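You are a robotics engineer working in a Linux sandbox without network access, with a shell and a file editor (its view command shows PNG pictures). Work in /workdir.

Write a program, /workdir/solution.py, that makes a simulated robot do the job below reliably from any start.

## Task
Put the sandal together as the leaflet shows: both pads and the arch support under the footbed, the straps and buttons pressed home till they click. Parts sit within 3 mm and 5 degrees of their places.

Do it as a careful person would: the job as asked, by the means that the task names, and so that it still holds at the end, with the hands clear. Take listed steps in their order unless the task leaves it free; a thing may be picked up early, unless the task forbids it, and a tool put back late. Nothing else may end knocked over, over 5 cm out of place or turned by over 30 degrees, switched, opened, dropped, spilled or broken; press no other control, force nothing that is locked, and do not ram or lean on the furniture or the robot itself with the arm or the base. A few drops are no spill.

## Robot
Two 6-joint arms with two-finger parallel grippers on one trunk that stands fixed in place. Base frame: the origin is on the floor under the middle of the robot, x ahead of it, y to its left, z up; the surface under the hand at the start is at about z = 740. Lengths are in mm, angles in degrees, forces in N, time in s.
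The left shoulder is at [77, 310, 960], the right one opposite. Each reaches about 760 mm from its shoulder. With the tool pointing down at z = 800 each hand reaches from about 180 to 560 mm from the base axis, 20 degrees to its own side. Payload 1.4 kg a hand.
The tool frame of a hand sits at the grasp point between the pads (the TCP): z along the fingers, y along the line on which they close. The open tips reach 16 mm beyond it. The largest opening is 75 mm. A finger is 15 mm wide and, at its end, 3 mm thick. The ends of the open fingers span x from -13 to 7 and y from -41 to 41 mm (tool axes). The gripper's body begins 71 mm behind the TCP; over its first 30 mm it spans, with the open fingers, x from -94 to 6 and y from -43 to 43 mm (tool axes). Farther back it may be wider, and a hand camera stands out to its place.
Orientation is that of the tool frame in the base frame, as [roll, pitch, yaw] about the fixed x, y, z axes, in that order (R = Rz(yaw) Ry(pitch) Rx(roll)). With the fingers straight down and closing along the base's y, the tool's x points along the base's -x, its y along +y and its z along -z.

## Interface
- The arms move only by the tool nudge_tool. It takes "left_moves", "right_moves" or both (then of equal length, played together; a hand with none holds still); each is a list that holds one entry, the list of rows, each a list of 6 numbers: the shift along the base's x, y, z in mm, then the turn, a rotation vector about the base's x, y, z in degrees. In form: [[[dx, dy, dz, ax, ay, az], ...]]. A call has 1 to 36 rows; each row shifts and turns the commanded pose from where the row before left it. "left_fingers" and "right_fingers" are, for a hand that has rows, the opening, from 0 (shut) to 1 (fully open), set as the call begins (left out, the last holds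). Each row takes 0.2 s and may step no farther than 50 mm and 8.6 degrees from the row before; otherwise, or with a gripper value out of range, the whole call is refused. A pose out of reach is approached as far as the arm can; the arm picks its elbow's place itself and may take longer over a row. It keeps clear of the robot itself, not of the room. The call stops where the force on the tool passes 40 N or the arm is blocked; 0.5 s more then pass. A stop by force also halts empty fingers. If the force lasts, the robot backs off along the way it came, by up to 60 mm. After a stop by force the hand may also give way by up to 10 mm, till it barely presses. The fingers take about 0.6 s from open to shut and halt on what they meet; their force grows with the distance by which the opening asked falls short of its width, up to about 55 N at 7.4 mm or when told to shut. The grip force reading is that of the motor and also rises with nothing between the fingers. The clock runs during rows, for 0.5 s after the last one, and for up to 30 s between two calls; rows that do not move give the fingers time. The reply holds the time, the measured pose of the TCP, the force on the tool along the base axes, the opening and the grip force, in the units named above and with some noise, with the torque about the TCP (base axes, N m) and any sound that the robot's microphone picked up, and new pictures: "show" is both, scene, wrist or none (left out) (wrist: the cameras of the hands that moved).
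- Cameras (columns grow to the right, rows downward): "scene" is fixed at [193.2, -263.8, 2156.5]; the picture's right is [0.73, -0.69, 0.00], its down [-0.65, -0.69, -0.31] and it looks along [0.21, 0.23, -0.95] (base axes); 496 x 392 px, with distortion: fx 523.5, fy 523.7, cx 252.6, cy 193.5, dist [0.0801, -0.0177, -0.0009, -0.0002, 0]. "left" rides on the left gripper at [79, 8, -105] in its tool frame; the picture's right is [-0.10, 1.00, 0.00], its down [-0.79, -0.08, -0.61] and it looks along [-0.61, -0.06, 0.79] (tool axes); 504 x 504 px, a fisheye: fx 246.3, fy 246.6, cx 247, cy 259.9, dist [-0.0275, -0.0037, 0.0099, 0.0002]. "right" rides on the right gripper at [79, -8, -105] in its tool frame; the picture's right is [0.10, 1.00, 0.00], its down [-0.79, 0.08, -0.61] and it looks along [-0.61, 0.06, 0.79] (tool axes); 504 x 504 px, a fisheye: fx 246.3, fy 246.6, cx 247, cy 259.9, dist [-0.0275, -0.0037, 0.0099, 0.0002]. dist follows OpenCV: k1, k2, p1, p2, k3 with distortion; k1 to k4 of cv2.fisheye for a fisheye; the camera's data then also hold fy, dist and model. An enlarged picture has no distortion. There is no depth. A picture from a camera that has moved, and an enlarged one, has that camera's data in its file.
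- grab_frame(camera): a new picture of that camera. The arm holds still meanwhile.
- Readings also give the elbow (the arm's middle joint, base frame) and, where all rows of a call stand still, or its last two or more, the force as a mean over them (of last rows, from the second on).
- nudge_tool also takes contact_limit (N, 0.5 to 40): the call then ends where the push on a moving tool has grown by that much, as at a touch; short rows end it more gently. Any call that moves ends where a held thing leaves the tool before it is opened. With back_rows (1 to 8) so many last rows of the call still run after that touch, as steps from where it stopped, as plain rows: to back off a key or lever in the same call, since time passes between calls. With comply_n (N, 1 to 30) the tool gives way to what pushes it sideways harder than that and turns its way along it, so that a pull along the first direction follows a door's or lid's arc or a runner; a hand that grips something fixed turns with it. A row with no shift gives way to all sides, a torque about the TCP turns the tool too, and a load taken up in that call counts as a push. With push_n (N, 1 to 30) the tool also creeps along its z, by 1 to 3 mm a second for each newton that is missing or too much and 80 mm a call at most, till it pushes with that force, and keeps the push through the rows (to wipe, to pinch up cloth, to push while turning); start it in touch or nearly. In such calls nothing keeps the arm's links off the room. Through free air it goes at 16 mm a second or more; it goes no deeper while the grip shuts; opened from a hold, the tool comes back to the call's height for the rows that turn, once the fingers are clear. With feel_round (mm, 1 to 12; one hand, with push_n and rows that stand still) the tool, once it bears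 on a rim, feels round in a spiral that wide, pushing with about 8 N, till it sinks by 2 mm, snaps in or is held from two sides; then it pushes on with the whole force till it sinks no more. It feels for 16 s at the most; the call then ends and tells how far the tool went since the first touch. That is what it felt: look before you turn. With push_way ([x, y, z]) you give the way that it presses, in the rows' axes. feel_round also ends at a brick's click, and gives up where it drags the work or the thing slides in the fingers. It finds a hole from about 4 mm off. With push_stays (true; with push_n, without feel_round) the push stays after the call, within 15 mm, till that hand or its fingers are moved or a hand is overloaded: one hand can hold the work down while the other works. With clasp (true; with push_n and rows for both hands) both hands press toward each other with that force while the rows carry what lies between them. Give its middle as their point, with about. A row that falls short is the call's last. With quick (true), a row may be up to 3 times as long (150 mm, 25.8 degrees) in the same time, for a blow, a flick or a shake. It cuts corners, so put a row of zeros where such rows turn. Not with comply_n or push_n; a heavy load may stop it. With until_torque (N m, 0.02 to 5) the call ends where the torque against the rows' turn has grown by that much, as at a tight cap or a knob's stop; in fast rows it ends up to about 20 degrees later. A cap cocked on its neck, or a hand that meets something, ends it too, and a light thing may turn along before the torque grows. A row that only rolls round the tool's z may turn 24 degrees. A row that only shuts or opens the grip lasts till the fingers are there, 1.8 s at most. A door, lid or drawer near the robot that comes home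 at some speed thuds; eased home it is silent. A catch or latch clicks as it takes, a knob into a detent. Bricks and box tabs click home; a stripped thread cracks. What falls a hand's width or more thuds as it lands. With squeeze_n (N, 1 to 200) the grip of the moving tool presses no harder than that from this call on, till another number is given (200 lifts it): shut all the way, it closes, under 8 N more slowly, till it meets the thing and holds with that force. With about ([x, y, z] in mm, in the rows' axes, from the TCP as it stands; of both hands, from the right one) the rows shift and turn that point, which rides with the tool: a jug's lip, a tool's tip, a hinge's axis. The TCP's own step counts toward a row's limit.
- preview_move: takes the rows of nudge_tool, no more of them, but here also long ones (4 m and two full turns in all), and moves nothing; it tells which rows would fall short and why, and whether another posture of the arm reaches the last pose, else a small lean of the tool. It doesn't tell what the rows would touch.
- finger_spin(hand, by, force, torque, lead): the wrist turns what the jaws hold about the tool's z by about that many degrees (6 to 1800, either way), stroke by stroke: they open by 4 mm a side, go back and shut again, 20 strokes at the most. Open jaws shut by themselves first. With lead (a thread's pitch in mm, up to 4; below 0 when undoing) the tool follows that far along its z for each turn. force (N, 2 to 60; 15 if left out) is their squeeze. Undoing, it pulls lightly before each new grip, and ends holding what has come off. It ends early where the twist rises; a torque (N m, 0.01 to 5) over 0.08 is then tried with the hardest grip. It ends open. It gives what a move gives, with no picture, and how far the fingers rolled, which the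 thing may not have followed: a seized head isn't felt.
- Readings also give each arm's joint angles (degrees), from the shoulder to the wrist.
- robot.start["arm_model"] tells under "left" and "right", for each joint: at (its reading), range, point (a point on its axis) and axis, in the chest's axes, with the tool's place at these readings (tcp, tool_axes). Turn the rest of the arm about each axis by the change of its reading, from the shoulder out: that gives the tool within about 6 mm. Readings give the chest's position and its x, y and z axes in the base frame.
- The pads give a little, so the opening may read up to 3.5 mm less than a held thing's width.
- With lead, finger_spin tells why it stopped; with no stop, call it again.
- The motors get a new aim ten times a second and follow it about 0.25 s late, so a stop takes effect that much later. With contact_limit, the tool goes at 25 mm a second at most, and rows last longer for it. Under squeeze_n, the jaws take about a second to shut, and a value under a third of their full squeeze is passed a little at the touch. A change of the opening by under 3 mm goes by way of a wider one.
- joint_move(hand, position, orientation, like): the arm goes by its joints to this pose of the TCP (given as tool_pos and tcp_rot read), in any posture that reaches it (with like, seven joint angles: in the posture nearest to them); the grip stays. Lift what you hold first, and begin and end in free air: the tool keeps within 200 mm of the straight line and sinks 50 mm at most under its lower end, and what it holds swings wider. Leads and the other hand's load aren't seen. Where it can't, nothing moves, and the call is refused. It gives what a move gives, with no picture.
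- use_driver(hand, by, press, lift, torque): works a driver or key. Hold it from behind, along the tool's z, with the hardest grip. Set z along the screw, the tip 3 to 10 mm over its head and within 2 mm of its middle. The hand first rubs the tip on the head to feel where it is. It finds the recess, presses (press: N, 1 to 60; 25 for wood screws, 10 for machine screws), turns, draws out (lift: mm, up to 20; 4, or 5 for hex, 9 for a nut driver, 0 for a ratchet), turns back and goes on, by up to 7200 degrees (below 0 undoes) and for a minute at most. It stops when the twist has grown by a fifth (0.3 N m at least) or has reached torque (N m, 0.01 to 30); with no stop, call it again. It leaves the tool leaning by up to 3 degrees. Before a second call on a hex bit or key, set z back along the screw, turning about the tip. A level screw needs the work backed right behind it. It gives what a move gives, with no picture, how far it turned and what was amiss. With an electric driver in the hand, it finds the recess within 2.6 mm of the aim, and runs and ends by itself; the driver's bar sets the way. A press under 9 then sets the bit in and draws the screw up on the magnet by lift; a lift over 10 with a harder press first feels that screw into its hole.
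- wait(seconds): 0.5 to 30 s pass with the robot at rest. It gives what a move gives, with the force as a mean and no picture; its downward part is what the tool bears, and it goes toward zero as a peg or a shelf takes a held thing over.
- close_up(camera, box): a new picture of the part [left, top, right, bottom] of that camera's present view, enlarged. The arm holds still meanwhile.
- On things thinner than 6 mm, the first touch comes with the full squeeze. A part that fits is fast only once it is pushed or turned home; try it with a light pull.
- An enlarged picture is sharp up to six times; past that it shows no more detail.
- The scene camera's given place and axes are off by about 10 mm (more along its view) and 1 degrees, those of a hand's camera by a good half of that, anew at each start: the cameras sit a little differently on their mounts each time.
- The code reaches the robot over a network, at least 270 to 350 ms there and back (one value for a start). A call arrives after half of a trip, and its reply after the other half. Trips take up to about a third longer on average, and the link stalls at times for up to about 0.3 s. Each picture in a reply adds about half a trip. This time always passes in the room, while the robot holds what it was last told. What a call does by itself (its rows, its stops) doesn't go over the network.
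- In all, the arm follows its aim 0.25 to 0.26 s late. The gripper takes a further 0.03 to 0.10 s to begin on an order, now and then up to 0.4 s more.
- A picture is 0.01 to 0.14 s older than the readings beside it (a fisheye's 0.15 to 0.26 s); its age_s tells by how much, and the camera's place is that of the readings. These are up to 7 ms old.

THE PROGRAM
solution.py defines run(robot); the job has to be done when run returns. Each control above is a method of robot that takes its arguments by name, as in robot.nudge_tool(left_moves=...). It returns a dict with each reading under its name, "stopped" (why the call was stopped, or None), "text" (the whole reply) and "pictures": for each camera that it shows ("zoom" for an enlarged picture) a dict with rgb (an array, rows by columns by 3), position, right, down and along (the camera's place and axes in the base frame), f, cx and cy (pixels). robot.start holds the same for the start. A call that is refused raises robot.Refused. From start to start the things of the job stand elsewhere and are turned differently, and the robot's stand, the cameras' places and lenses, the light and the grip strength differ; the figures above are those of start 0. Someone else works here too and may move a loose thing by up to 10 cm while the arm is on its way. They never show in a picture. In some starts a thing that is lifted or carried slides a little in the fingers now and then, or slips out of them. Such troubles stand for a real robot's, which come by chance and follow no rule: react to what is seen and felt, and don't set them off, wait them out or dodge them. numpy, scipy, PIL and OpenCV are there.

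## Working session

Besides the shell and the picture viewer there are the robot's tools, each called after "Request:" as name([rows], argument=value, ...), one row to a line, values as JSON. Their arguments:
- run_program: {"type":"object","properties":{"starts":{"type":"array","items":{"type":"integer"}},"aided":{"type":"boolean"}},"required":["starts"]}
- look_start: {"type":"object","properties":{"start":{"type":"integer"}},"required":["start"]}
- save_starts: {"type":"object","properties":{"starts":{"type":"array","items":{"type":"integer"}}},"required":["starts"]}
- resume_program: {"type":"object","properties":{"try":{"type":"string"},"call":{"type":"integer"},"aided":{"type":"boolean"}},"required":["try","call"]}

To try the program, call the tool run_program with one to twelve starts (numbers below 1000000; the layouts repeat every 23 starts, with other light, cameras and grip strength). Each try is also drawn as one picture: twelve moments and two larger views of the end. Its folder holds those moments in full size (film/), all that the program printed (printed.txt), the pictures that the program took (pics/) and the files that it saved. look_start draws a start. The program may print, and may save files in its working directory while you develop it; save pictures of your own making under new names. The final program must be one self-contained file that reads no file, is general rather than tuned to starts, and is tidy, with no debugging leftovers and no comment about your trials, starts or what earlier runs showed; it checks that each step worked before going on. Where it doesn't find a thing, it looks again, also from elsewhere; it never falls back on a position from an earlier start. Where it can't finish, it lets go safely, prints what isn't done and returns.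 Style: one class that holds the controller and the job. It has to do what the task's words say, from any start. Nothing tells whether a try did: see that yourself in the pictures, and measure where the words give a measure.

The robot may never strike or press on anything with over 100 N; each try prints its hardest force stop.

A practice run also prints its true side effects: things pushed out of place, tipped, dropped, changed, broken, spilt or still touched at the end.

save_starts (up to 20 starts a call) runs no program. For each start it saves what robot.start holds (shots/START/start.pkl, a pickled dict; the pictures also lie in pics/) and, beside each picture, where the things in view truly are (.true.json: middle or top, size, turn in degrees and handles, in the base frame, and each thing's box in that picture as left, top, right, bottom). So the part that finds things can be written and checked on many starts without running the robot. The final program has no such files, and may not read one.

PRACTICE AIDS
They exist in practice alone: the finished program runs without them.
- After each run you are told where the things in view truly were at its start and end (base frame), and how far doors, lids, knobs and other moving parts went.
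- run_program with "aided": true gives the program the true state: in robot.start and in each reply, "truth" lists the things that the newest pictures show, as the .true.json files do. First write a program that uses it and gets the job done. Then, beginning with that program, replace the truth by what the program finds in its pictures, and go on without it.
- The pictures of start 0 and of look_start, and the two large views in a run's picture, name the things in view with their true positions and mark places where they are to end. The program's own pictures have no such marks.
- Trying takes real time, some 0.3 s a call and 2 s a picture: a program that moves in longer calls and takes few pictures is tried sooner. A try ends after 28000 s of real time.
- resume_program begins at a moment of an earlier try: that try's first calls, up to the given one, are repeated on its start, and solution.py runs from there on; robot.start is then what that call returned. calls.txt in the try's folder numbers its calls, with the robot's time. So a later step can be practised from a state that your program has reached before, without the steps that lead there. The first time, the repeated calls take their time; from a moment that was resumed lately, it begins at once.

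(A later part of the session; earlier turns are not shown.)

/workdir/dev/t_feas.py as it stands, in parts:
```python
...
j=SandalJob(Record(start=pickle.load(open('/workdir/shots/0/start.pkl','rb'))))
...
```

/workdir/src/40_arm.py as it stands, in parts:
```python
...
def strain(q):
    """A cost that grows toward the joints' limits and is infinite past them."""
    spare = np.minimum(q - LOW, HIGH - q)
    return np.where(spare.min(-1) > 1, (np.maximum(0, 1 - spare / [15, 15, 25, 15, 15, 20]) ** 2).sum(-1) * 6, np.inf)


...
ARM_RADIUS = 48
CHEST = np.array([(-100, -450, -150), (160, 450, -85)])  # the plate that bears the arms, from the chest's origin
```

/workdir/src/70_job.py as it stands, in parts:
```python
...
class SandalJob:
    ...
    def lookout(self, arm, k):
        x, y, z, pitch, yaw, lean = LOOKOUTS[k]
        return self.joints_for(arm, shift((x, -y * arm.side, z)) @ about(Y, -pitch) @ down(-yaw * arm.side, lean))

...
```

```bash
cd /workdir; cat src/50_vision.py src/60_room.py
```

```text
# ---------------------------------------------------------------- fitting shapes to pictures

def edge_rows(shape, T, view, reach, count):
    """The distances (pixels) from a shape's outline to the picture's edges, and how a step of T changes them."""
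    seen = inv(view.pose) @ T
    outline = contour(shape, seen, view, count)
    if len(outline.u) < 4:
        return np.zeros((0, 6)), np.zeros(0), np.zeros(0), np.zeros(0)
    points = apply(seen, outline.P)
    pixels = np.clip(reach * view.cam["f"] / np.median(np.linalg.norm(points, axis=1)), 2, 40)
    offset, clear = find_edges(view, outline, round(pixels))
    slope = np.stack([((project(view.cam, points + 0.01 * a) - outline.u) * outline.n).sum(1) / 0.01
                      for a in np.eye(3)], 1) @ view.pose[:3, :3].T
    lever = outline.P @ T[:3, :3].T
    return np.c_[slope, np.radians(np.cross(lever, slope))], offset, clear, np.full(len(clear), pixels)


def robust_step(J, offset, clear, pixels, stiffness, prior):
    """The step that best meets edge rows and a prior step; its information, and which rows it meets."""
    step = np.zeros(len(prior))
    for _ in range(4):
        weight = clear / (1 + ((offset - J @ step) / np.maximum(0.5, pixels / 4)) ** 2) / np.maximum(1.5, pixels / 3) ** 2
        information = J.T @ (J * weight[:, None])
        step = np.linalg.solve(information + np.diag(stiffness), J.T @ (weight * offset) + stiffness * prior)
    return step, information, (np.abs(offset - J @ step) < np.maximum(0.8, pixels / 4)) * np.minimum(1, 2 * clear)


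def fit(shape, T, views, reaches, spread, count=240, slack=0.01, drift=0.0):
    """Moves a shape from T onto the edges of the views.

    Edges are sought within each of the reaches (mm) in turn. spread tells how far T may be off,
    and slack how far each view. Gives the pose, what the edges tell about it (an information
    matrix), and the share and the number of outline points that lie on an edge.
    """
    start, drift = T, np.zeros((len(views), 3)) + drift
    stiffness = 1 / np.square(np.r_[np.repeat(spread, 6 // len(spread)), np.full(drift.size, slack)])
    for reach in reaches:
        rows = [edge_rows(shape, shift(d) @ T, view, reach, count) for view, d in zip(views, drift)]
        J, *edges = map(np.concatenate, zip(*rows))
        J = np.c_[J, block_diag(*(row[0][:, :3] for row in rows))]
        step, information, hits = robust_step(J, *edges, stiffness, np.r_[gap(start, T), -drift.ravel()])
        T, drift = moved(T, step[:6]), drift + step[6:].reshape(-1, 3)
    return Record(pose=T, information=information[:6, :6], share=hits.sum() / max(len(hits), 20), hits=hits.sum(), drift=drift)


# ---------------------------------------------------------------- finding things by their colour

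# Each colour's range of log brightness, log red over green and log green over blue, against the table's grey.
COLOURS = {
    "green": ((-0.9, 0.3), (-0.8, -0.17), (0.08, 0.6)), "black": ((-2.5, -0.65), (-0.1, 0.12), (-0.2, 0.1)),
    "white": ((0.35, 1.5), (-0.06, 0.1), (-0.06, 0.12)), "tan": ((-0.4, 0.5), (0.18, 0.36), (0.3, 0.52)),
    "orange": ((-0.8, 0.5), (0.5, 0.9), (0.5, 1.3)), "yellow": ((-0.9, 0.7), (0.08, 0.3), (0.7, 2)),
    "brass": ((-1.2, 0.5), (0.1, 0.45), (0.6, 2)), "red": ((-1.2, 0.3), (0.65, 1.6), (-0.1, 0.3)),
    "blue": ((-1.2, 0.4), (-1, -0.1), (-1, -0.25))}


def likeness(view, colour):
    """How much each pixel looks like a colour (0 to 1)."""
    if colour not in view.likeness:
        logs = np.log((view.rgb + np.float32(3)) / np.float32(view.grey + 3))
        features = logs @ np.float32([BRIGHT, (1, -1, 0), (0, 1, -1)]).T
        low, high = np.float32(COLOURS[colour]).T
        slack = np.float32([0.3, 0.1, 0.12]) + 0.15 * np.abs(np.clip(0, low, high)) * np.float32([0, 1, 1])
        outside = (features - np.clip(features, low, high)) / slack
        view.likeness = {colour: np.clip(1 - np.sqrt(outside ** 2 @ np.ones(3, np.float32)), 0, 1)}
    return view.likeness[colour]


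def plan_view(views, colour, corner, cell, size):
    """The likeness to a colour of a level grid of places from a corner on, as a mean over the views that see them."""
    coarse = np.array(size) // 4 + 1
    x, y = np.meshgrid(*((np.arange(n) * 4 + 1.5) * cell for n in coarse), indexing="ij")
    places = np.c_[x.ravel(), y.ravel(), np.zeros(x.size)] + corner
    total, weight = np.float32(0), np.float32(0.4)
    for view in views:
        pixels = np.float32(project(view.cam, apply(inv(view.pose), places))).reshape(*coarse, 2)
        pixels = cv2.resize(pixels, None, fx=4, fy=4)[:size[0], :size[1]]
        free = cv2.remap(view.unexplained, pixels, None, cv2.INTER_NEAREST)
        total, weight = total + free * sample(likeness(view, colour), pixels), weight + free
    return total / weight


def explain(views, part):
    """Takes the pixels that show a part out of all further searches."""
    for view in views:
        col, row = np.clip(project(view.cam, apply(inv(view.pose) @ part.pose, part.skin)), 0, 503).astype(int).T
        cover = np.zeros_like(view.mask)
        cover[row, col] = 1
        view.unexplained[(cv2.dilate(cover, np.ones((7, 7))) > 0) & (likeness(view, part.colour) > 0.1)] = 0


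def centring(part, T, view):
    """The shift across the line of sight that brings a small part onto the nearest patch of its colour."""
    middle = apply(inv(view.pose) @ T, part.middle)
    pixel, radius = project(view.cam, middle)[0], part.radius * view.cam["f"] / norm(middle)
    spots = np.argwhere((likeness(view, part.colour) > 0.5) & (view.mask == 0))[:, ::-1]
    for _ in range(6):
        near = spots[np.linalg.norm(spots - pixel, axis=1) < 1.2 * radius]
        pixel = near.mean(0) if len(near) else pixel
    return view.pose[:3, :3] @ (rays(view.cam, pixel)[0] * norm(middle) - middle)


def fit_closely(part, T, views, any_way=False):
    """Fits a part to enlarged views. With any_way, a small part may also lie on its side or its back."""
    small, starts = part.radius < 30, [T]
    drift = np.array([centring(part, T, view) for view in views]) if small else 0.0
    if small and any_way:
        tilts = [0, 180] + [40, 90, 140] * 6 if len(part.rests) > 1 else [0] + [25] * 6
        turns = about(Z, np.arange(len(tilts)) * 60.0 // 3) @ about(Y, np.array(tilts, float))
        starts = shift(apply(T, part.middle)) @ turns @ shift(-part.middle)
    reaches = (3, 2, 2, 1.5, 1, 0.7) if small else (8, 6, 4, 3, 2, 1.5, 1, 0.7)
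    fits = [fit(part.shape, start, views, reaches, (8, 20), 140, 3, drift) for start in starts]
    return max(fits, key=lambda found: found.share)


def nearest(views, point, count):
    """The views that show a point from nearest by."""
    def distance(view):
        seen = apply(inv(view.pose), point)
        col, row = np.clip(project(view.cam, seen)[0], 0, 503).astype(int)
        return norm(seen) + (0 if view.unexplained[row, col] else 1000)
    return sorted(views, key=distance)[:count]


def postures(part, count):
    """The ways in which a part may lie at the origin, in count steps round the vertical."""
    yaws = about(Z, np.arange(count) * 360 / count)
    return np.array([yaw @ rest for rest in part.rests
                     for yaw in (yaws if abs(rest[2, 2]) < 0.5 else yaws[:max(1, count // len(part.folds))])])


def guesses(views, colour, marks, poses, low, high, count, surround=40, heights=None):
    """Where between the corners low and high, in one of the poses, marks best stand out in a colour.

    Places under a map of heights do not count.
    """
    radius = np.linalg.norm(marks - marks.mean(0), axis=1).max()
    cell = np.clip(radius / 10, 4, 10)
    points = np.round(apply(poses, marks) / cell).astype(int)
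    reach = np.abs(points[..., :2]).max() + 3
    size = np.ceil((np.array(high) - low) / cell).astype(int) + 1
    corner = np.array(low) - reach * cell
    floor = 0 if heights is None else heights[cells(np.moveaxis(np.indices(size + 2 * reach), 0, -1) * cell + corner)]
    field = {}
    for k in np.unique(points[..., 2]):
        layer = plan_view(views, colour, [*corner, TABLE + k * cell], cell, size + 2 * reach)
        layer -= cv2.GaussianBlur(layer, (0, 0), min(8 + 0.6 * radius, surround) / cell)
        field[k] = np.where(TABLE + k * cell + 12 > floor, layer, -0.1)
    top, best = np.full(size, -1.0), np.zeros(size, int)
    for n, cloud in enumerate(points + [reach, reach, 0]):
        score = sum(field[k][i:i + size[0], j:j + size[1]] for i, j, k in cloud) / len(marks)
        best[score > top] = n
        top = np.maximum(top, score)
    out = []
    for _ in range(count):
        i, j = np.unravel_index(top.argmax(), top.shape)
        out.append((top[i, j], shift(np.r_[low + np.array([i, j]) * cell, TABLE]) @ poses[best[i, j]]))
        cv2.circle(top, (int(j), int(i)), int(min(radius + 5, 2 * surround) / cell), -1, -1)
    return out


# ---------------------------------------------------------------- free space, as a map of heights

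CELL, MAP_CORNER, MAP_SIZE = 2.0, np.array([-150.0, -900.0]), np.array([560, 860])
MARGINS = np.float32([1, 3, 6, 12, 24, 44])


def cells(points):
    index = np.clip((points[..., :2] - MAP_CORNER) / CELL + 0.5, 0, MAP_SIZE - 1).astype(np.int32)
    return index[..., 0], index[..., 1]


def area(points):
    """The map's cells within the convex hull of points."""
    corners = cv2.convexHull(np.column_stack(cells(points)[::-1]))
    return cv2.fillConvexPoly(np.zeros(MAP_SIZE, np.uint8), corners, 1) > 0


def distance_to(region):
    return cv2.distanceTransform(np.uint8(~region), cv2.DIST_L2, 5) * CELL


def on_map(heights, points):
    np.maximum.at(heights, cells(points), points[:, 2])


def swell(heights):
    """The heights with all things grown sideways by each of the margins."""
    layers = [heights]
    for radius in np.diff(np.ceil(MARGINS / CELL), prepend=0).astype(int):
        layers.append(cv2.dilate(layers[-1], cv2.getStructuringElement(cv2.MORPH_ELLIPSE, (2 * radius + 1,) * 2)))
    return layers[1:]


def clearance(room, points):
    """How far points keep from all things in a swollen map, up to the last margin."""
    index, z = np.ravel_multi_index(cells(points), MAP_SIZE), np.float32(points[..., 2])
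    return np.max([np.minimum(z - layer.take(index), margin) for layer, margin in zip(room, MARGINS)], 0)


def crowding(room, poses, openings):
    """A cost for how near a hand in these poses comes to things; its tips may come nearest."""
    wanted = np.clip(3 + 0.2 * (16 - HAND[:, 2]), 0, 16)
    costs = [np.zeros(0)]
    for first in range(0, len(poses), 1000):
        some = slice(first, first + 1000)
        lack = (1 - clearance(room, apply(poses[some], HAND + OPENS * openings[some, None, None])) / wanted).max(-1)
        costs.append(np.where(lack < 0.85, 12 * np.maximum(lack, 0) ** 2, np.inf))
    return np.concatenate(costs)
```

```bash
cd /workdir; cat src/70_job.py
```

```text
# ---------------------------------------------------------------- the job

# Where the right hand looks at the table from (x, y, z, pitch, yaw, lean); the left hand mirrors them.
LOOKOUTS = [(240, -300, 1010, 3, 0, 0), (290, -310, 1000, 0, -70, 12), (350, -330, 1000, 5, 80, -32),
            (490, -320, 1090, 38, 60, -15), (460, -310, 1060, 30, 0, 0), (520, -110, 1090, 35, -60, 0),
            (300, -110, 1010, 8, 15, 0), (310, -240, 900, -8, -15, 0)]
APPROACH = 35.0  # from how far back a hand comes to a part, or with it to its place
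REGRIP = 14.0  # the cost of setting a part down on its way
RISES = [(0, 0), (50, 0), (110, 20), (190, 60)]  # up and toward the shoulder, at either end of a way


class SandalJob:
    def __init__(self, robot):
        self.robot = robot
        self.readings = robot.start
        self.arms = [self.make_arm(hand, side) for hand, side in zip(HANDS, (1, -1))]
        self.outsole = make_outsole()
        self.steps = make_steps()
        self.boards = [make_board(), make_board()]
        self.leaflet = make_leaflet()
        self.parts = [self.outsole] + self.steps
        self.sockets = np.zeros(MAP_SIZE, bool)
        self.chest = np.array(robot.start["chest position"])
        self.anchors, self.sightings = [], []

    def make_arm(self, hand, side):
        start = self.robot.start
        pivots = start["arm_model"][hand]["point"]
        arm = Record(hand=hand, side=side, base=shift(np.add(start["chest position"], [*pivots[0][:2], pivots[1][2]])),
                     errors=USUAL_ERRORS.copy(), lag=np.zeros(6), lens=start["pictures"][hand], held=None, grip=None, parked=False,
                     grey=np.full(3, 110, np.float32))
        arm.told_mount = inv(self.read_tool(arm)) @ camera_pose(arm.lens)
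        arm.mount = frame(CAMERA_AT * [1, side, 1], *arm.told_mount[:3, :3].T)
        return arm

    # ------------------------------------------------------------ readings and motion

    def read_tool(self, arm):
        roll, pitch, yaw = self.readings[f"{arm.hand}_tcp_rot"]
        return shift(self.readings[f"{arm.hand}_tool_pos"]) @ about(Z, yaw) @ about(Y, pitch) @ about(X, roll)

    def joints(self, arm):
        return joints_at(inv(arm.base) @ self.read_tool(arm))

    def width(self, arm):
        return self.readings[f"{arm.hand}_gripper_width"]

    def tool(self, arm, q=None):
        """Where the tool truly is, now or at these joint readings."""
        return true_tool(arm.base, self.joints(arm) if q is None else q, arm.errors)

    def joints_for(self, arm, pose, exact=True):
        """The joint readings at which the tool truly has this pose."""
        q = joints_at(inv(moved(arm.base, arm.errors[12:18])) @ pose @ shift(-arm.errors[18:]))
        return q - (deflection(q - arm.errors[:6], arm.errors) if exact else arm.errors[:6])

    def nudge(self, arm, rows, opening=None, **options):
        """Plays rows of any number; stops with the first call that the robot ends early."""
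        before = self.joints(arm)
        if opening is not None:
            options[f"{arm.hand}_fingers"] = float(np.clip(opening / FULL_OPENING, 0, 1))
        for first in range(0, len(rows), 36):
            options[f"{arm.hand}_moves"] = [np.round(rows[first:first + 36], 4).tolist()]
            self.readings = self.robot.nudge_tool(**options)
            if self.readings["stopped"]:
                break
        travelled = self.joints(arm) - before
        arm.lag = np.where(np.abs(travelled) > 0.15, np.sign(travelled) * FRICTION, arm.lag)
        return not self.readings["stopped"]

    def joint_path(self, arm, stations):
        """Joint readings from the present ones through the stations, one for each row."""
        path = [self.joints(arm)]
        for q in stations:
            poses = chain(np.linspace(path[-1], q, 21))[:, 6]
            steps = gap(poses[1:], poses[:-1])
            rows = 20 * max(np.linalg.norm(steps[:, :3], axis=1).max() / 42, np.linalg.norm(steps[:, 3:], axis=1).max() / 8)
            path += list(np.linspace(path[-1], q, int(rows) + 2)[1:])

    def lifted(self, arm, q, up, back):
        tool = self.tool(arm, q)
        inward = unit((arm.base - tool)[:3, 3] * [1, 1, 0])
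        return np.clip(self.joints_for(arm, shift(Z * up + inward * back) @ tool), LOW + 1, HIGH - 1) if up else q

    def route(self, arm, goal):
        """Stations of a short way to the joint readings goal that keeps clear of everything."""
        start, room = self.joints(arm), self.room(arm)
        points = HAND + OPENS * FULL_OPENING * 0.6
        if arm.held:
            points = np.vstack([points, apply(inv(arm.grip), arm.held.skin[:100])])
        firsts, lasts = ([self.lifted(arm, q, *rise) for rise in RISES] for q in (start, goal))
        routes = np.array([[start, a, b, c, goal] for a in firsts for c in lasts
                           for b in ((a + c) / 2, self.lookout(arm, 0), np.r_[(a + c)[0] / 2, self.lookout(arm, 0)[1:]])])
        tools = self.tool(arm, np.linspace(routes[:, :-1], routes[:, 1:], 10, axis=2))
        steps = gap(tools[:, :, 1:], tools[:, :, :-1])
        length = np.linalg.norm(steps * [1, 1, 1, 2, 2, 2], axis=-1)
        lack = MARGINS[-1] - clearance(room, apply(tools[:, :, 1:], points)).min(-1)
        return routes[(length * (1 + (np.minimum(lack, 70) / 16) ** 4)).sum((1, 2)).argmin(), 1:]

    def travel(self, arm, goal, opening=None):
        """Takes a hand to the joint readings goal, the other one waiting out of its way."""
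        for other in self.arms:
            if other is not arm and not other.parked:
                self.park(other)
        arm.parked = False
        poses = chain(self.joint_path(arm, self.route(arm, goal)))[:, 6]
        return self.nudge(arm, np.vstack([gap(poses[1:], poses[:-1]), np.zeros(6)]), opening)

    def park(self, arm):
        poses = chain(self.joint_path(arm, self.route(arm, self.lookout(arm, 0))))[:, 6]
        arm.parked = self.nudge(arm, gap(poses[1:], poses[:-1]))

    def lookout(self, arm, k):
        x, y, z, pitch, yaw, lean = LOOKOUTS[k]
        return self.joints_for(arm, shift((x, -y * arm.side, z)) @ about(Y, -pitch) @ down(-yaw * arm.side, lean))

    # ------------------------------------------------------------ free space

    def standing(self, without=()):
        """The parts whose places are known and that no hand holds."""
        away = [*without, *(arm.held for arm in self.arms)]
        return [part for part in self.parts if part.pose is not None and not any(part is other for other in away)]

    def table_top(self):
        """The cells that are surely on the table: those between the things that lie on it."""
        return area(np.vstack([apply(thing.pose, thing.skin[:400]) for thing in self.boards + self.standing()]))

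    def leaflet_heights(self):
        top = self.leaflet.shape.V.max(0)
        x, y = np.moveaxis((np.moveaxis(np.indices(MAP_SIZE), 0, -1) * CELL + MAP_CORNER - self.leaflet.pose[:2, 3]) @ self.leaflet.pose[:2, :2], -1, 0)
        return np.float32(TABLE + np.clip(x / top[0], 0, 1) * top[2] * (np.abs(y) < top[1] + 3))

    def ground(self):
        """The heights of all that stays in place. Far from the known table there may be walls."""
        heights = np.full(MAP_SIZE, TABLE, np.float32)
        if self.leaflet.pose is not None:
            shoulders = area(np.array([(0, -330), (0, 330), (200, 330), (200, -330)]))
            known = area(np.argwhere(self.table_top() | shoulders)[::20] * CELL + MAP_CORNER)
            heights += np.maximum(0, distance_to(known) - 70) ** 2 / 25
            for board in self.boards:
                heights[area(apply(board.pose, board.shape.V))] = BOARD_TOP
            heights[self.sockets] = SOCKET_TOP
            heights = np.maximum(heights, self.leaflet_heights())
        heights[area(self.chest + box(*CHEST, 1000))] = self.chest[2] + CHEST[1, 2]
        return heights

    def heights(self, without=()):
        heights = self.ground()
        for part in self.standing(without):
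            on_map(heights, apply(part.pose, part.skin))
        return heights

    def room(self, arm, without=()):
        """What a hand has to keep clear of, the other hand in its waiting place included."""
        heights = self.heights(without)
        other = self.arms[arm is self.arms[0]]
        heights[area(apply(self.tool(other, self.lookout(other, 0)), HAND))] = 1300
        return swell(heights)

    def settled(self, part, T):
        """A measured pose, raised or lowered till the part rests on what is under it."""
        points = apply(T, part.skin)
        under = cv2.erode(self.heights([part]), np.ones((5, 5)))
        return raised(T, np.clip((under[cells(points)] - points[:, 2]).max(), -10, 6))

    def vantage(self, part, earlier=()):
        """A hand and its joint readings for a good look at a part, from elsewhere than the earlier views."""
        best, point = (np.inf, None, None), apply(part.pose, part.middle)
        pitch, yaw, distance = (a.ravel() for a in np.meshgrid([-20, 0, 15, 30, 45], range(-90, 91, 30), [0, 50, 110, 200]))
        distance = distance + max(210, 2.2 * part.radius)
        for arm in self.arms:
            turns = about(Z, heading(point - arm.base[:3, 3])) @ about(Y, -pitch) @ about(Z, yaw) @ down()
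            poses = shift(point) @ turns @ shift(-apply(arm.mount, np.outer(distance, (0, -0.3, 0.95))))
            q = self.joints_for(arm, poses)
            toward = unit((poses @ arm.mount)[:, :3, 3] - point)
            room = self.room(arm, [part])
            free = clearance(room, apply(poses, HAND + OPENS * FULL_OPENING)).min(-1)
            sight = clearance(room, point + toward[:, None] * np.outer(distance, np.linspace(0.12, 0.9, 25))[..., None]).min(-1)
            cost = strain(q) + (44 - free) ** 2 / 100 + 10 * np.clip(1 - sight / 12, 0, 2) + distance / 50 + 10 * (1 - toward[:, 2]) + arm.parked
            for view in earlier:
                cost += 8 * np.exp(-(np.linalg.norm(toward - unit(view.pose[:3, 3] - point), axis=1) / 0.6) ** 2)
            if cost.min() < best[0] and not arm.held:
                best = (cost.min(), arm, q[cost.argmin()])
        return best[1:]

    # ------------------------------------------------------------ pictures

    def view(self, arm, cam):
        """A hand camera's picture, with the joint readings and the opening that belong to it."""
        q = joints_at(inv(arm.base) @ camera_pose(cam) @ inv(arm.told_mount))
        view = make_view(cam, self.tool(arm, q) @ arm.mount)
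        view.arm, view.q, view.width = arm, q, self.width(arm)
        view.mask = self.robot_mask(view)
        view.grey, view.likeness, view.unexplained = arm.grey, {}, 1 - view.mask
        return view

    def robot_mask(self, view):
        """Where the robot itself, or the rim of the lens, fills a view."""
        to_camera = inv(view.pose)
        clouds = [apply(inv(view.arm.mount), piece) for piece in hand_pieces(view.width)[2:-1]]
        edges = np.linspace(*CHEST[:, 1], 12)
        clouds += [apply(to_camera, self.chest + box((CHEST[0, 0], a, CHEST[0, 2]), (CHEST[1, 0], b, CHEST[1, 2]), 40))
                   for a, b in zip(edges, edges[1:])]
        for arm in self.arms:
            frames = arm.base @ chain(self.joints(arm))
            clouds += [apply(to_camera, middle + ball(ARM_RADIUS)) for middle in arm_balls(frames)[:10 if arm is view.arm else 12]]
            if arm is not view.arm:
                clouds += [apply(to_camera @ frames[6], piece) for piece in hand_pieces(self.width(arm))]
        clouds += [apply(inv(view.arm.mount), piece) for piece in hand_pieces(view.width)[:2]]
        mask = cv2.dilate(np.uint8(cv2.blur(view.rgb.max(2), (5, 5)) < 7), np.ones((13, 13)))
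        for cloud in clouds:
            cloud = cloud[unit(cloud)[:, 2] > 0.2]
            if len(cloud) > 2:
                cv2.fillConvexPoly(mask, cv2.convexHull(np.int32(np.round(project(view.cam, cloud)))), 1)
        return cv2.dilate(mask, np.ones((5, 5)))

    def picture(self, arm):
        return self.view(arm, self.robot.grab_frame(camera=arm.hand)["pictures"][arm.hand])

    def close_up(self, arm, points):
        """An enlarged picture round points that are given in the camera's axes."""
        pixels = np.clip(project(arm.lens, points), 0, 503)
        half = np.clip(np.ptp(pixels, axis=0).max() / 2 + 6, 42, 125)
        middle = np.clip((pixels.min(0) + pixels.max(0)) / 2, half, 503 - half)
        frame_box = [int(v) for v in (*(middle - half), *(middle + half))]
        return self.view(arm, self.robot.close_up(camera=arm.hand, box=frame_box)["pictures"]["zoom"])

    # ------------------------------------------------------------ calibration

    def fit_mount(self, arm, views):
        """Finds how the camera sits on the hand from pictures of the fingers."""
        nominal = arm.mount
        for reach in 6, 6, 5, 4, 3, 2, 1.5, 1, 0.6:
            rows = [edge_rows(finger_shape(view.width), np.eye(4), make_view(view.cam, arm.mount), reach, 200) for view in views]
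            J, offset, clear, pixels = map(np.concatenate, zip(*rows))
            J = -np.c_[J[:, :3], J[:, 3:] - np.radians(np.cross(arm.mount[:3, 3], J[:, :3]))]
            step, _, _ = robust_step(J, offset, clear, pixels, np.repeat([0.3, 10], 3), gap(nominal, arm.mount))
            arm.mount = moved(arm.mount, step)

    def sight(self, view, anchor, found):
        """Notes where a view shows a thing that lies flat, the anchor with this number."""
        floor = np.diag(np.repeat([0.5, 0.15], 3) ** 2)
        noise = np.linalg.inv(found.information + 1e-5 * np.eye(6)) + floor
        self.sightings.append(Record(arm=view.arm, q=view.q, anchor=anchor, root=np.linalg.inv(np.linalg.cholesky(noise)),
                                     seen=view.arm.mount @ inv(view.pose) @ found.pose))

    def calibrate(self):
        """Fits the errors of both arms, and the places of the anchors, to all sightings."""
        if not self.sightings:
            return
        hand = np.array([HANDS.index(sighting.arm.hand) for sighting in self.sightings])
        base = np.array([arm.base for arm in self.arms])[hand]
        q, anchor, root, seen = (np.array([getattr(s, key) for s in self.sightings]) for key in ("q", "anchor", "root", "seen"))
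        n = len(USUAL_ERRORS)

        def unpack(x):
            steps = np.zeros((len(self.anchors), 6))
            steps[:, [0, 1, 5]] = x[2 * n:].reshape(-1, 3) * [100, 100, 30]
            return USUAL_ERRORS + x[:2 * n].reshape(2, n) * ERROR_SPREAD, moved(np.array(self.anchors), steps)

        def misfit(x):
            errors, anchors = unpack(x)
            off = np.einsum("nij,nj->ni", root, gap(true_tool(base, q, errors[hand]) @ seen, anchors[anchor]))
            return np.r_[x, (off / (1 + (off ** 2).sum(1, keepdims=True) / 20) ** 0.35).ravel()]

        first = [(arm.errors - USUAL_ERRORS) / ERROR_SPREAD for arm in self.arms] + [np.zeros(3 * len(self.anchors))]
        errors, anchors = unpack(least_squares(misfit, np.concatenate(first), ftol=1e-4, max_nfev=15).x)
        self.anchors = list(anchors)
        for arm, values in zip(self.arms, errors):
            arm.errors = values

    def find_boards(self, views):
        """Finds both boards and calibrates the arms by them."""
        board = self.boards[0]
        poses = raised(postures(board, 48), BOARD_TOP - TABLE)
        self.anchors = [T for _, T in guesses(views, "green", board.skin[:90], poses, (50, -700), (750, 600), 2, 100)]
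        for reaches in (30, 30, 20, 12, 6), (12, 6, 3), (4, 2, 1):
            self.sightings = []
            for view in views:
                view.pose = self.tool(view.arm, view.q) @ view.arm.mount
                for k, T in enumerate(self.anchors):
                    found = fit(board.shape, T, [view], reaches, (reaches[0], reaches[0] / 6))
                    if found.share > 0.45 and found.hits > 40:
                        self.sight(view, k, found)
            self.calibrate()
        for view in views:
            view.pose = self.tool(view.arm, view.q) @ view.arm.mount
        for board, T in zip(self.boards, self.anchors):
            board.pose = T

    def measure_grey(self, views):
        """Takes the table's grey, as each hand camera shows it, from between and round the boards."""
        a, b = (board.pose for board in self.boards)
        rim = np.c_[np.vstack([oblong(300, 300, 20), circle(205)]), np.zeros(56)]
        places = np.vstack([apply(a, rim), apply(b, rim), apply(shift((a + b)[:3, 3] / 2), rim * 0.6)])
        for arm in self.arms:
            colours = []
            for view in (view for view in views if view.arm is arm):
                col, row = np.clip(project(view.cam, apply(inv(view.pose), places)), 0, 503).astype(int).T
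                colours.append(view.rgb[row, col][view.mask[row, col] == 0])
            colours = np.vstack(colours) + 3.0
            tints = np.log(colours / colours.mean(1, keepdims=True))
            arm.grey = np.median(colours[np.linalg.norm(tints - np.median(tints, 0), axis=1) < 0.08], 0) - 3
        for view in views:
            view.grey, view.likeness = view.arm.grey, {}

    # ------------------------------------------------------------ finding the parts

    def look_round(self, calibrating=False):
        """Pictures of the whole table from the lookouts of both hands."""
        views = []
        for arm in self.arms:
            own = []
            for k in range(len(LOOKOUTS)):
                self.travel(arm, self.lookout(arm, k), FULL_OPENING)
                own.append(self.picture(arm))
            if calibrating:
                fingers = [self.close_up(arm, apply(inv(arm.mount), finger_rings(FULL_OPENING)[:, :6].reshape(-1, 3)))]
                self.travel(arm, self.lookout(arm, 0), 20)
                fingers.append(self.close_up(arm, apply(inv(arm.mount), finger_rings(20)[:, :7].reshape(-1, 3))))
                self.fit_mount(arm, own[-3:] + fingers)
            views += own
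        return views

    def find_leaflet(self, views):
        right, left = sorted((board.pose[:3, 3] for board in self.boards), key=lambda middle: middle[1])
        facing = heading(left - right) - 90
        middle = ((left + right) / 2 + about(Z, facing)[:3, 0] * 200)[:2]
        (_, T), = guesses(views, "white", self.leaflet.border, about(Z, facing + np.arange(-45, 46, 3.0)), middle - 300, middle + 300, 1)
        self.leaflet.pose = fit(self.leaflet.shape, T, views, (20, 12, 6, 4), (30, 30, 5, 0.3, 1, 10), 80).pose

    def find_parts(self, views):
        middles = np.array([board.pose[:2, 3] for board in self.boards])
        heights = self.leaflet_heights()
        explain(views, self.leaflet)
        for part in sorted(self.parts, key=lambda part: -part.radius):
            poses = raised(postures(part, 48) if part.radius > 30 else part.rests[:1], 4)
            options = guesses(views, part.colour, part.skin[:90], poses, middles.min(0) - 280, middles.max(0) + 280, 4, heights=heights)
            fits = [(score, fit(part.shape, T, nearest(views, T[:3, 3], 7), (10, 7, 5, 3, 2), (8, 10), 60, 1))
                    for score, T in options if score >= 0.65 * options[0][0]]
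            score, found = max(fits, key=lambda option: option[0] * option[1].share)
            part.pose = found.pose
            explain(views, part)
            part.note = (round(score, 2), round(found.share, 2))

    def find_sockets(self, views):
        boards = np.logical_or(*(area(apply(board.pose, board.shape.V)) for board in self.boards))
        self.sockets = boards & (plan_view(views, "tan", [*MAP_CORNER, SOCKET_TOP], CELL, MAP_SIZE) > 0.4)

    def survey(self):
        views = self.look_round(True)
        self.find_boards(views)
        self.measure_grey(views)
        self.find_leaflet(views)
        self.find_parts(views)
        self.find_sockets(views)

    def inspect(self, part):
        views = []
        for _ in range(2):
            arm, q = self.vantage(part, views)
            self.travel(arm, q, FULL_OPENING)
            views.append(self.close_up(arm, apply(inv(self.tool(arm) @ arm.mount), apply(part.pose, part.middle) + ball(part.radius + 10))))
        return views

    # ------------------------------------------------------------ planning

    def efforts(self, part, poses, arm, grips=None, widths=None, room=None):
        """What it costs a hand to hold a part in each of the poses, by each grip, turned by each symmetry."""
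        grips, widths = (part.grips, part.widths) if grips is None else (grips, widths)
        local = part.folds[None] @ grips[:, None]
        costs = np.full((len(poses), *local.shape[:2]), np.inf)
        lowest = (poses[:, 2, :] @ (local @ np.c_[HAND[::9], np.ones(len(HAND[::9]))].T)).min(-1)
        at = np.nonzero(np.moveaxis(lowest, -1, 0) > TABLE)
        tools, openings = poses[at[0]] @ local[at[1:]], np.minimum(widths[at[1]] + LEEWAY, FULL_OPENING)
        cost = np.zeros(len(tools))
        stages = tools, tools @ shift(-APPROACH * Z), raised(tools, APPROACH * 0.7)
        for stage in stages:
            ok = cost < np.inf
            cost[ok] += strain(self.joints_for(arm, stage[ok], exact=len(tools) < 20000)) / 2 if ok.any() else 0
        for stage in stages[:2] if room is not None else ():
            ok = cost < np.inf
            cost[ok] += crowding(room, stage[ok], openings[ok])
        costs[at] = cost
        return costs

    def resting(self, part, spots, count, heights):
        """The poses at these spots in which a part lies level on the table or a board, with room round it."""
        poses = postures(part, count)
        outlines = apply(poses, part.skin[:150]) * [1, 1, 0]
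        kernel = np.ones((11, 11))
        high, low = cv2.dilate(heights, kernel), cv2.erode(np.where(self.table_top(), heights, 0), kernel)
        under = cells(spots[:, None, None] + outlines)
        top = high[under].max(-1)
        spot, posture = np.nonzero((top - low[under].min(-1) < 1) & (top < BOARD_TOP + 1))
        return shift(spots[spot] * [1, 1, 0] + np.outer(top[spot, posture], Z)) @ poses[posture]

    def stopovers(self, part, reserved=None):
        """Poses for setting a part down: near each hand and between both, away from other things."""
        heights = self.heights([part])
        if reserved is not None:
            heights[reserved] = 1000
        spots = np.argwhere(self.table_top()[::8, ::8]) * 8 * CELL + MAP_CORNER
        poses = self.resting(part, np.c_[spots, np.zeros(len(spots))], 12, heights)
        middles = apply(poses, part.middle)[:, :2].round()
        spare = distance_to(heights > BOARD_TOP + 1)[cells(middles)] - part.radius
        reach = [np.abs(np.linalg.norm(middles - arm.base[:2, 3], axis=1) - 350) for arm in self.arms]
        taken = np.zeros(len(poses), bool)
        for cost in *reach, np.maximum(*reach):
            cost = cost + 1.5 * np.maximum(0, 70 - spare)
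            for _ in range(3 if len(poses) else 0):
                distance = np.linalg.norm(middles - middles[cost.argmin()], axis=1)
                taken |= distance < 2
                cost = np.where(distance < 45, np.inf, cost)
        return poses[taken]

    def prospects(self, part, goals, costs, seating, reserved=None):
        """Where a held part may go, what the rest of its way costs from there, and so from each grip of each hand."""
        places = np.concatenate([goals, self.stopovers(part, reserved)])
        rooms = [self.room(arm, [part]) for arm in self.arms]
        efforts = np.stack([self.efforts(part, places, arm, room=room).min(-1) for arm, room in zip(self.arms, rooms)], 1)
        at_goals, at_stops = efforts[:len(goals)], efforts[len(goals):]
        onward = (at_goals + costs[:, None, None]).min(0, initial=np.inf) + seating
        for _ in range(3):
            rest = (at_stops + onward).min((1, 2)) + REGRIP
            onward = np.minimum(onward, (at_stops + rest[:, None, None]).min(0, initial=np.inf))
        picks = np.array([self.efforts(part, part.pose[None], arm, room=room)[0] for arm, room in zip(self.arms, rooms)])
        return Record(places=places, rest=np.r_[costs, rest], goals=len(goals), picks=picks + onward[..., None], plain=picks)
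```

```bash
cd /workdir; cat dev/hook.py dev/lib.py dev/t_feas.py dev/t_insp.py dev/t_sur.py; cat solution.py; cat mont.py
```

```text
# dev harness: logs views and states
exec(open('/workdir/dev/lib.py').read())
import copy,traceback
def snap(j):
    return dict(arms=[dict(errors=a.errors,mount=a.mount,grey=a.grey,grip=a.grip,held=a.held and a.held.name,parked=a.parked) for a in j.arms],
      parts=[{k:v for k,v in vars(p).items() if k in('pose','seated','on_sole')} for p in j.parts+j.boards+[j.leaflet]],sockets=j.sockets,
      readings={k:v for k,v in j.readings.items() if k not in('pictures','truth')})
def restore(j,s):
    for a,d in zip(j.arms,s['arms']): vars(a).update(d); a.held=next((p for p in j.parts if p.name==d['held']),None)
    for p,d in zip(j.parts+j.boards+[j.leaflet],s['parts']): vars(p).update(d)
    j.sockets=s['sockets']; j.readings=s['readings']
class Dev(SandalJob):
    def __init__(s,robot): s.log=[]; s.tag=''; s.npic=0; super().__init__(robot)
    def view(s,arm,cam):
        v=super().view(arm,cam); c={k:x for k,x in cam.items() if k!='rgb'}
        s.log.append(dict(kind='view',hand=arm.hand,cam=c,n=s.npic,state=snap(s),by=[f.name for f in traceback.extract_stack()[-5:-1]],tag=s.tag)); s.npic+=1; return v
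    def note(s,kind,**k): s.log.append(dict(kind=kind,state=snap(s),**k))
    def dump(s): pickle.dump((s.robot.start,s.log),open('log.pkl','wb'))
def load(run):
    d=glob.glob(f'/workdir/runs/{run}')[0]; st,log=pickle.load(open(d+'/log.pkl','rb')); j=SandalJob(Record(start=st))
    files=[f for f in sorted(glob.glob(d+'/pics/*.png'),key=lambda f:int(os.path.basename(f).split('_')[0])) if not os.path.basename(f).startswith('000_')]
    for e in log:
        if e['kind']=='view': e['file']=files[e['n']-sum(x['kind']=='view' for x in log)]
    return j,log
def getview(j,e,state=None):
    restore(j,state or e['state']); j.readings=e['state']['readings']
    return j.view(j.arms[HANDS.index(e['hand'])],dict(e['cam'],rgb=cv2.imread(e['file'])[:,:,::-1].copy()))
def bgr(v,g=1.3): return np.clip(v.cam['rgb'][:,:,::-1]*float(g),0,255).astype('uint8').copy()
def dots(a,v,P,col=(0,255,0),r=14):
    for u in project(v.cam,apply(inv(v.pose),P)):
        if np.abs(u).max()<2000: cv2.circle(a,(int(u[0]*16+.5),int(u[1]*16+.5)),r,col,-1,cv2.LINE_AA,4)
    return a
def outline(a,v,shape,T,col=(255,0,255),n=150,r=16):
    P=contour(shape,inv(v.pose)@T,v,n).P
    return dots(a,v,apply(T,P),col,r) if len(P) else a
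def truth(s):
    out=[]
    for s2 in (s%23,s%23+23):
      for f in glob.glob(f'/workdir/shots/{s2}/pics/*.true.json'):
        for t in json.load(open(f))['things']:
            if not any(u['name']==t['name'] and norm(np.subtract(u['centre'],t['centre']))<15 for u in out): out.append(t)
    return out
def gauge(j,tr):
    A=[];B=[]
    for b in j.boards:
        t=min([t for t in tr if 'board' in t['name']],key=lambda t:norm(t['centre']-b.pose[:3,3])); A.append(t['centre'][:2]+[749]); B.append(b.pose[:3,3])
    A=np.array(A);B=np.array(B); W=shift(B.mean(0))@about(Z,heading(B[1]-B[0])-heading(A[1]-A[0]))@shift(-A.mean(0))
    for t in tr: t['c']=apply(W,t['centre']); t['y']=t['yaw']+heading(W[:3,0])
    return W
def match(part,tr):
    return min([t for t in tr if part.name.split()[0] in t['name'] and 'board' not in t['name']],key=lambda t:norm(t['c']-apply(part.pose,part.middle)))
import os; os.environ["OMP_NUM_THREADS"]=os.environ["OPENBLAS_NUM_THREADS"]="1"
import sys,pickle,glob,time,json,os
for _f in sorted(glob.glob('/workdir/src/*.py')): exec(compile(open(_f).read(),_f,'exec'))
np.set_printoptions(precision=2,suppress=True,linewidth=200)
sys.path.insert(0,'/workdir')
from mont import mont
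exec(open('/workdir/dev/hook.py').read())
j=SandalJob(Record(start=pickle.load(open('/workdir/shots/0/start.pkl','rb'))))
def layouts():
  for f in sorted(glob.glob('/workdir/runs/*/resurvey.pkl'),key=lambda f:int(f.split('start')[1].split('/')[0])%23):
    s=int(f.split('start')[1].split('/')[0]); restore(j,pickle.load(open(f,'rb'))); tr=truth(s); gauge(j,tr)
    for p in j.parts:
        if p.radius<40 and match(p,tr)['tilt']<1: c=apply(p.pose,p.middle); p.pose=shift(c)@swing(p.pose[:3,2],Z)@shift(-p.pose[:3,3])@p.pose@shift(-p.middle)
        p.pose=j.settled(p,p.pose)
    yield s%23
if __name__=='__main__':
  ims=[]
  for s in layouts():
    for p in j.parts:
        if min(j.efforts(p,p.pose[None],a,room=j.room(a,[p])).min() for a in j.arms)<9: continue
        c=apply(p.pose,p.middle); a=min(j.arms,key=lambda a:norm((a.base[:3,3]-c)[:2])); r=(c-a.base[:3,3])*[1,1,0]
        print(s,p.name[:7],c.round(),'r%d'%norm(r),'x-axis off radial %d'%min(angle(p.pose[:3,0],r),angle(-p.pose[:3,0],r)),'tilt%d'%angle(p.pose[:3,2],Z),'noroom %.1f'%j.efforts(p,p.pose[None],a).min())
        H=j.heights(); im=cv2.applyColorMap(np.uint8(np.clip(np.sqrt(np.maximum(H-740,0))*25,0,255)),cv2.COLORMAP_TURBO); i,k=cells(c)
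        cv2.circle(im,(int(k),int(i)),3,(255,255,255),-1); cv2.line(im,(int(k),int(i)),tuple(int(x) for x in cells(c-unit(r)*150)[::-1]),(255,255,255))
        im=cv2.getRectSubPix(im,(200,200),(float(k),float(i)))[::-1,::-1].copy(); cv2.putText(im,f'{s} {p.name[:5]}',(3,14),0,.5,(255,255,255)); ims.append(im)
  mont(ims,'/workdir/pics/a.png',5,300)
exec(open('/workdir/dev/hook.py').read())
ims=[]
def starts(part,T):
    c=apply(T,part.middle); out=[T]
    if part.radius<20: out+=[shift(c)@R@shift(-part.middle) for R in (turn(P[:3,3]*0)@np.block([[P[:3,:3],np.zeros((3,1))],[np.zeros((1,3)),1]]) for P in postures(part,6))]
    return out
for run in sys.argv[2:]:
    j,log=load(run); st=pickle.load(open(f'/workdir/runs/{run}/resurvey.pkl','rb')); restore(j,st); tr=truth(int(run.split('start')[1])); gauge(j,tr); o=run
    for k,p in enumerate(j.parts):
        if p.name[:3] not in sys.argv[1]: continue
        V=[getview(j,e,st) for e in log if e['kind']=='view' and e['tag']==p.name]
        if 'button' in p.name: p.pose=min([q.pose for q in j.parts[-2:]],key=lambda T:np.abs(project(V[0].cam,apply(inv(V[0].pose),T[:3,3]))-252).max())
        f=fit_closely(p,p.pose,V,True); p.pose=f.pose
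        t=match(p,tr); d=apply(p.pose,p.middle)-t['c']; o+=' | %s %d/%+d t%d/%d s%.2f dr%.1f'%(p.name[:3],norm(d[:2]),d[2],angle(p.pose[:3,2],Z),t['tilt'],f.share,norm(f.drift[0]-f.drift[1]))
        for v,dr in zip(V,f.drift):
            a=outline(bgr(v),v,p.shape,shift(dr)@p.pose,n=70,r=22); u=project(v.cam,apply(inv(v.pose),apply(p.pose,p.middle)+dr))[0]
            h=int(min(250,p.radius*1.15*v.cam['f']/norm(v.pose[:3,3]-p.pose[:3,3]))); ims.append(cv2.getRectSubPix(a,(2*h,2*h),tuple(u)))
    print(o)
mont([cv2.resize(a,(230,230),interpolation=cv2.INTER_AREA) for a in ims],'/workdir/pics/a.png',8)
exec(open('/workdir/dev/hook.py').read())
import resource
def resurvey(run):
    if run.startswith('011'):
        st,lg=pickle.load(open(f'/workdir/runs/{run}/log.pkl','rb')); j=SandalJob(Record(start=st)); log=[]; d=pickle.load(open(f'/workdir/runs/{run}/prep.pkl','rb'))[0]; V=[]
        for a,m in zip(j.arms,d['mount']): a.mount=m
        for tag,h,cam,r in lg:
            if tag=='wide': j.readings=r; V.append(j.view(j.arms[HANDS.index(h)],cam))
    else:
        j,log=load(run); st=copy.deepcopy([e for e in log if e['kind']=='survey'][0]['state'])
        for a in st['arms']: a['errors']=USUAL_ERRORS.copy()
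        V=[getview(j,e,st) for e in log if e['kind']=='view' and 'picture' in e['by']][:14]
    j.find_boards(V); j.measure_grey(V); j.find_leaflet(V); j.find_parts(V); j.find_sockets(V)
    pickle.dump(snap(j),open(f'/workdir/runs/{run}/resurvey.pkl','wb')); return j,V,log
if __name__=='__main__':
  for run in sys.argv[1:]:
    t0=time.process_time(); j,V,log=resurvey(run); tr=truth(int(run.split('start')[1])); gauge(j,tr); o=run+' %.1fs %dMB '%(time.process_time()-t0,resource.getrusage(0).ru_maxrss//1024)
    for p in j.parts:
        t=match(p,tr); d=apply(p.pose,p.middle)-t['c']; o+='%s %d/%+d/%d'%(p.name[:3],norm(d[:2]),d[2],angle(p.pose[:3,2],Z)-t['tilt'])+(str(p.note) if p.note[1]<.5 else '')+'; '
    print(o,j.sockets.sum())
exec(open('/workdir/dev/hook.py').read())
def run(robot):
    j=Dev(robot); p=print
    globals()['print']=lambda *a:None
    try:
        j.survey(); j.note('survey')
        for part in j.parts:
            j.tag=part.name; j.inspect(part)
        for a in j.arms: j.park(a)
    finally: j.dump()
import cv2,sys,numpy as np
def mont(files,out,cols=3,size=None):
    ims=[cv2.imread(f) if isinstance(f,str) else f for f in files]
    if size: ims=[cv2.resize(i,(size,int(size*i.shape[0]/i.shape[1])),interpolation=cv2.INTER_AREA if size<i.shape[1] else cv2.INTER_CUBIC) for i in ims]
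    h=max(i.shape[0] for i in ims); w=max(i.shape[1] for i in ims)
    rows=(len(ims)+cols-1)//cols
    M=np.zeros((rows*h,cols*w,3),np.uint8)
    for k,i in enumerate(ims):
        M[k//cols*h:k//cols*h+i.shape[0],k%cols*w:k%cols*w+i.shape[1]]=i
        if isinstance(files[k],str): cv2.putText(M,files[k].split('/')[-1][:-4],(k%cols*w+3,k//cols*h+12),0,0.45,(0,255,255),1)
    cv2.imwrite(out,M)
if __name__=='__main__':
    mont(sys.argv[4:],sys.argv[1],int(sys.argv[2]),int(sys.argv[3]) or None)
```

View /workdir/start0/pics/000_scene.png

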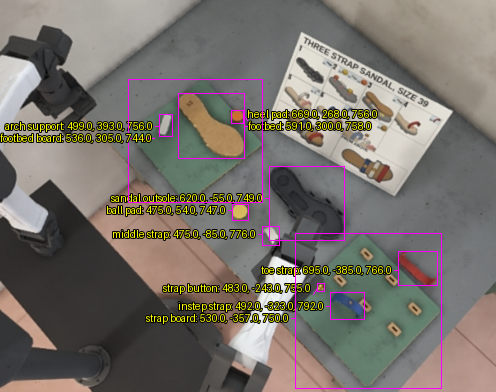

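```bash
cd /workdir; sed -i 's/CHEST = np.array(\[(-100, -450, -150), (160, 450, -85)\])/CHEST = np.array([(-100, -442, -150), (160, 442, -105)])/' src/40_arm.py; cat > dev/t1.py <<'E'
exec(open('/workdir/dev/t_feas.py').read().split("if __name__")[0])
for a in j.arms:
    for k in range(8): q=j.lookout(a,k); print(a.hand,k,q.round(),strain(q).round(1))
E
python dev/t1.py | tail -8; cat dev/t_lay.py; grep -n "" runs/013_start112/calls.txt | head -5; ls runs/013_start112
```

```text
right 0 [ -0. -12.  95.  95.  -0.  -0.] 1.7
right 1 [-4. -9. 94. 90. 11. 65.] 0.4
right 2 [ 17.  13.  83.  95.  30. -59.] 2.0
right 3 [  8.  19.  51.  82.  17. -52.] 0.0
right 4 [-2. 13. 61. 76. -1. -1.] 0.0
right 5 [21. 28. 37. 81. 12. 78.] 0.0
right 6 [37. 11. 71. 91.  4. 22.] 0.6
right 7 [ 9. 16. 94. 79. -1. 24.] 0.0
exec(open('/workdir/dev/sv.py').read())
ims=[]
for s in range(23):
    a=np.full((300,460,3),90,np.uint8); px=lambda P: np.int32(np.c_[(750-P[:,1])/3.3,(950-P[:,0])/3.3])
    tr=sorted(truth(s),key=lambda t:-t['size'][0]*t['size'][1])
    col={'board':(60,120,60),'leaflet':(230,230,230),'outsole':(0,0,0),'footbed':(90,150,200),'heel':(0,120,255),'ball':(0,230,230),'arch':(255,200,255),'toe':(0,0,255),'middle':(255,255,255),'instep':(255,80,0),'button':(0,255,0)}
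    for t in tr:
        c=[v for k,v in col.items() if k in t['name']][0]
        P=apply(shift(t['centre'])@about(Z,t['yaw']),np.c_[oblong(*t['size'][:2]),np.zeros(4)]); cv2.fillConvexPoly(a,px(P),c)
    for y in (300,-300): cv2.circle(a,tuple(map(int,px(np.array([[60,y]]))[0])),int(490/3.3),(0,255,255))
    cv2.putText(a,str(s)+' n%d'%len(tr),(3,14),0,.5,(0,255,255)); ims.append(a)
mont(ims,'/workdir/pics/a.png',4)
print(truth(0)[:3])
1:1 3.0 s nudge_tool
2:2 6.2 s nudge_tool
3:3 6.5 s grab_frame
4:4 10.4 s nudge_tool
5:5 10.7 s grab_frame
calls.txt
film
film.png
log.pkl
pics
printed.txt
resurvey.pkl
solution.py
```

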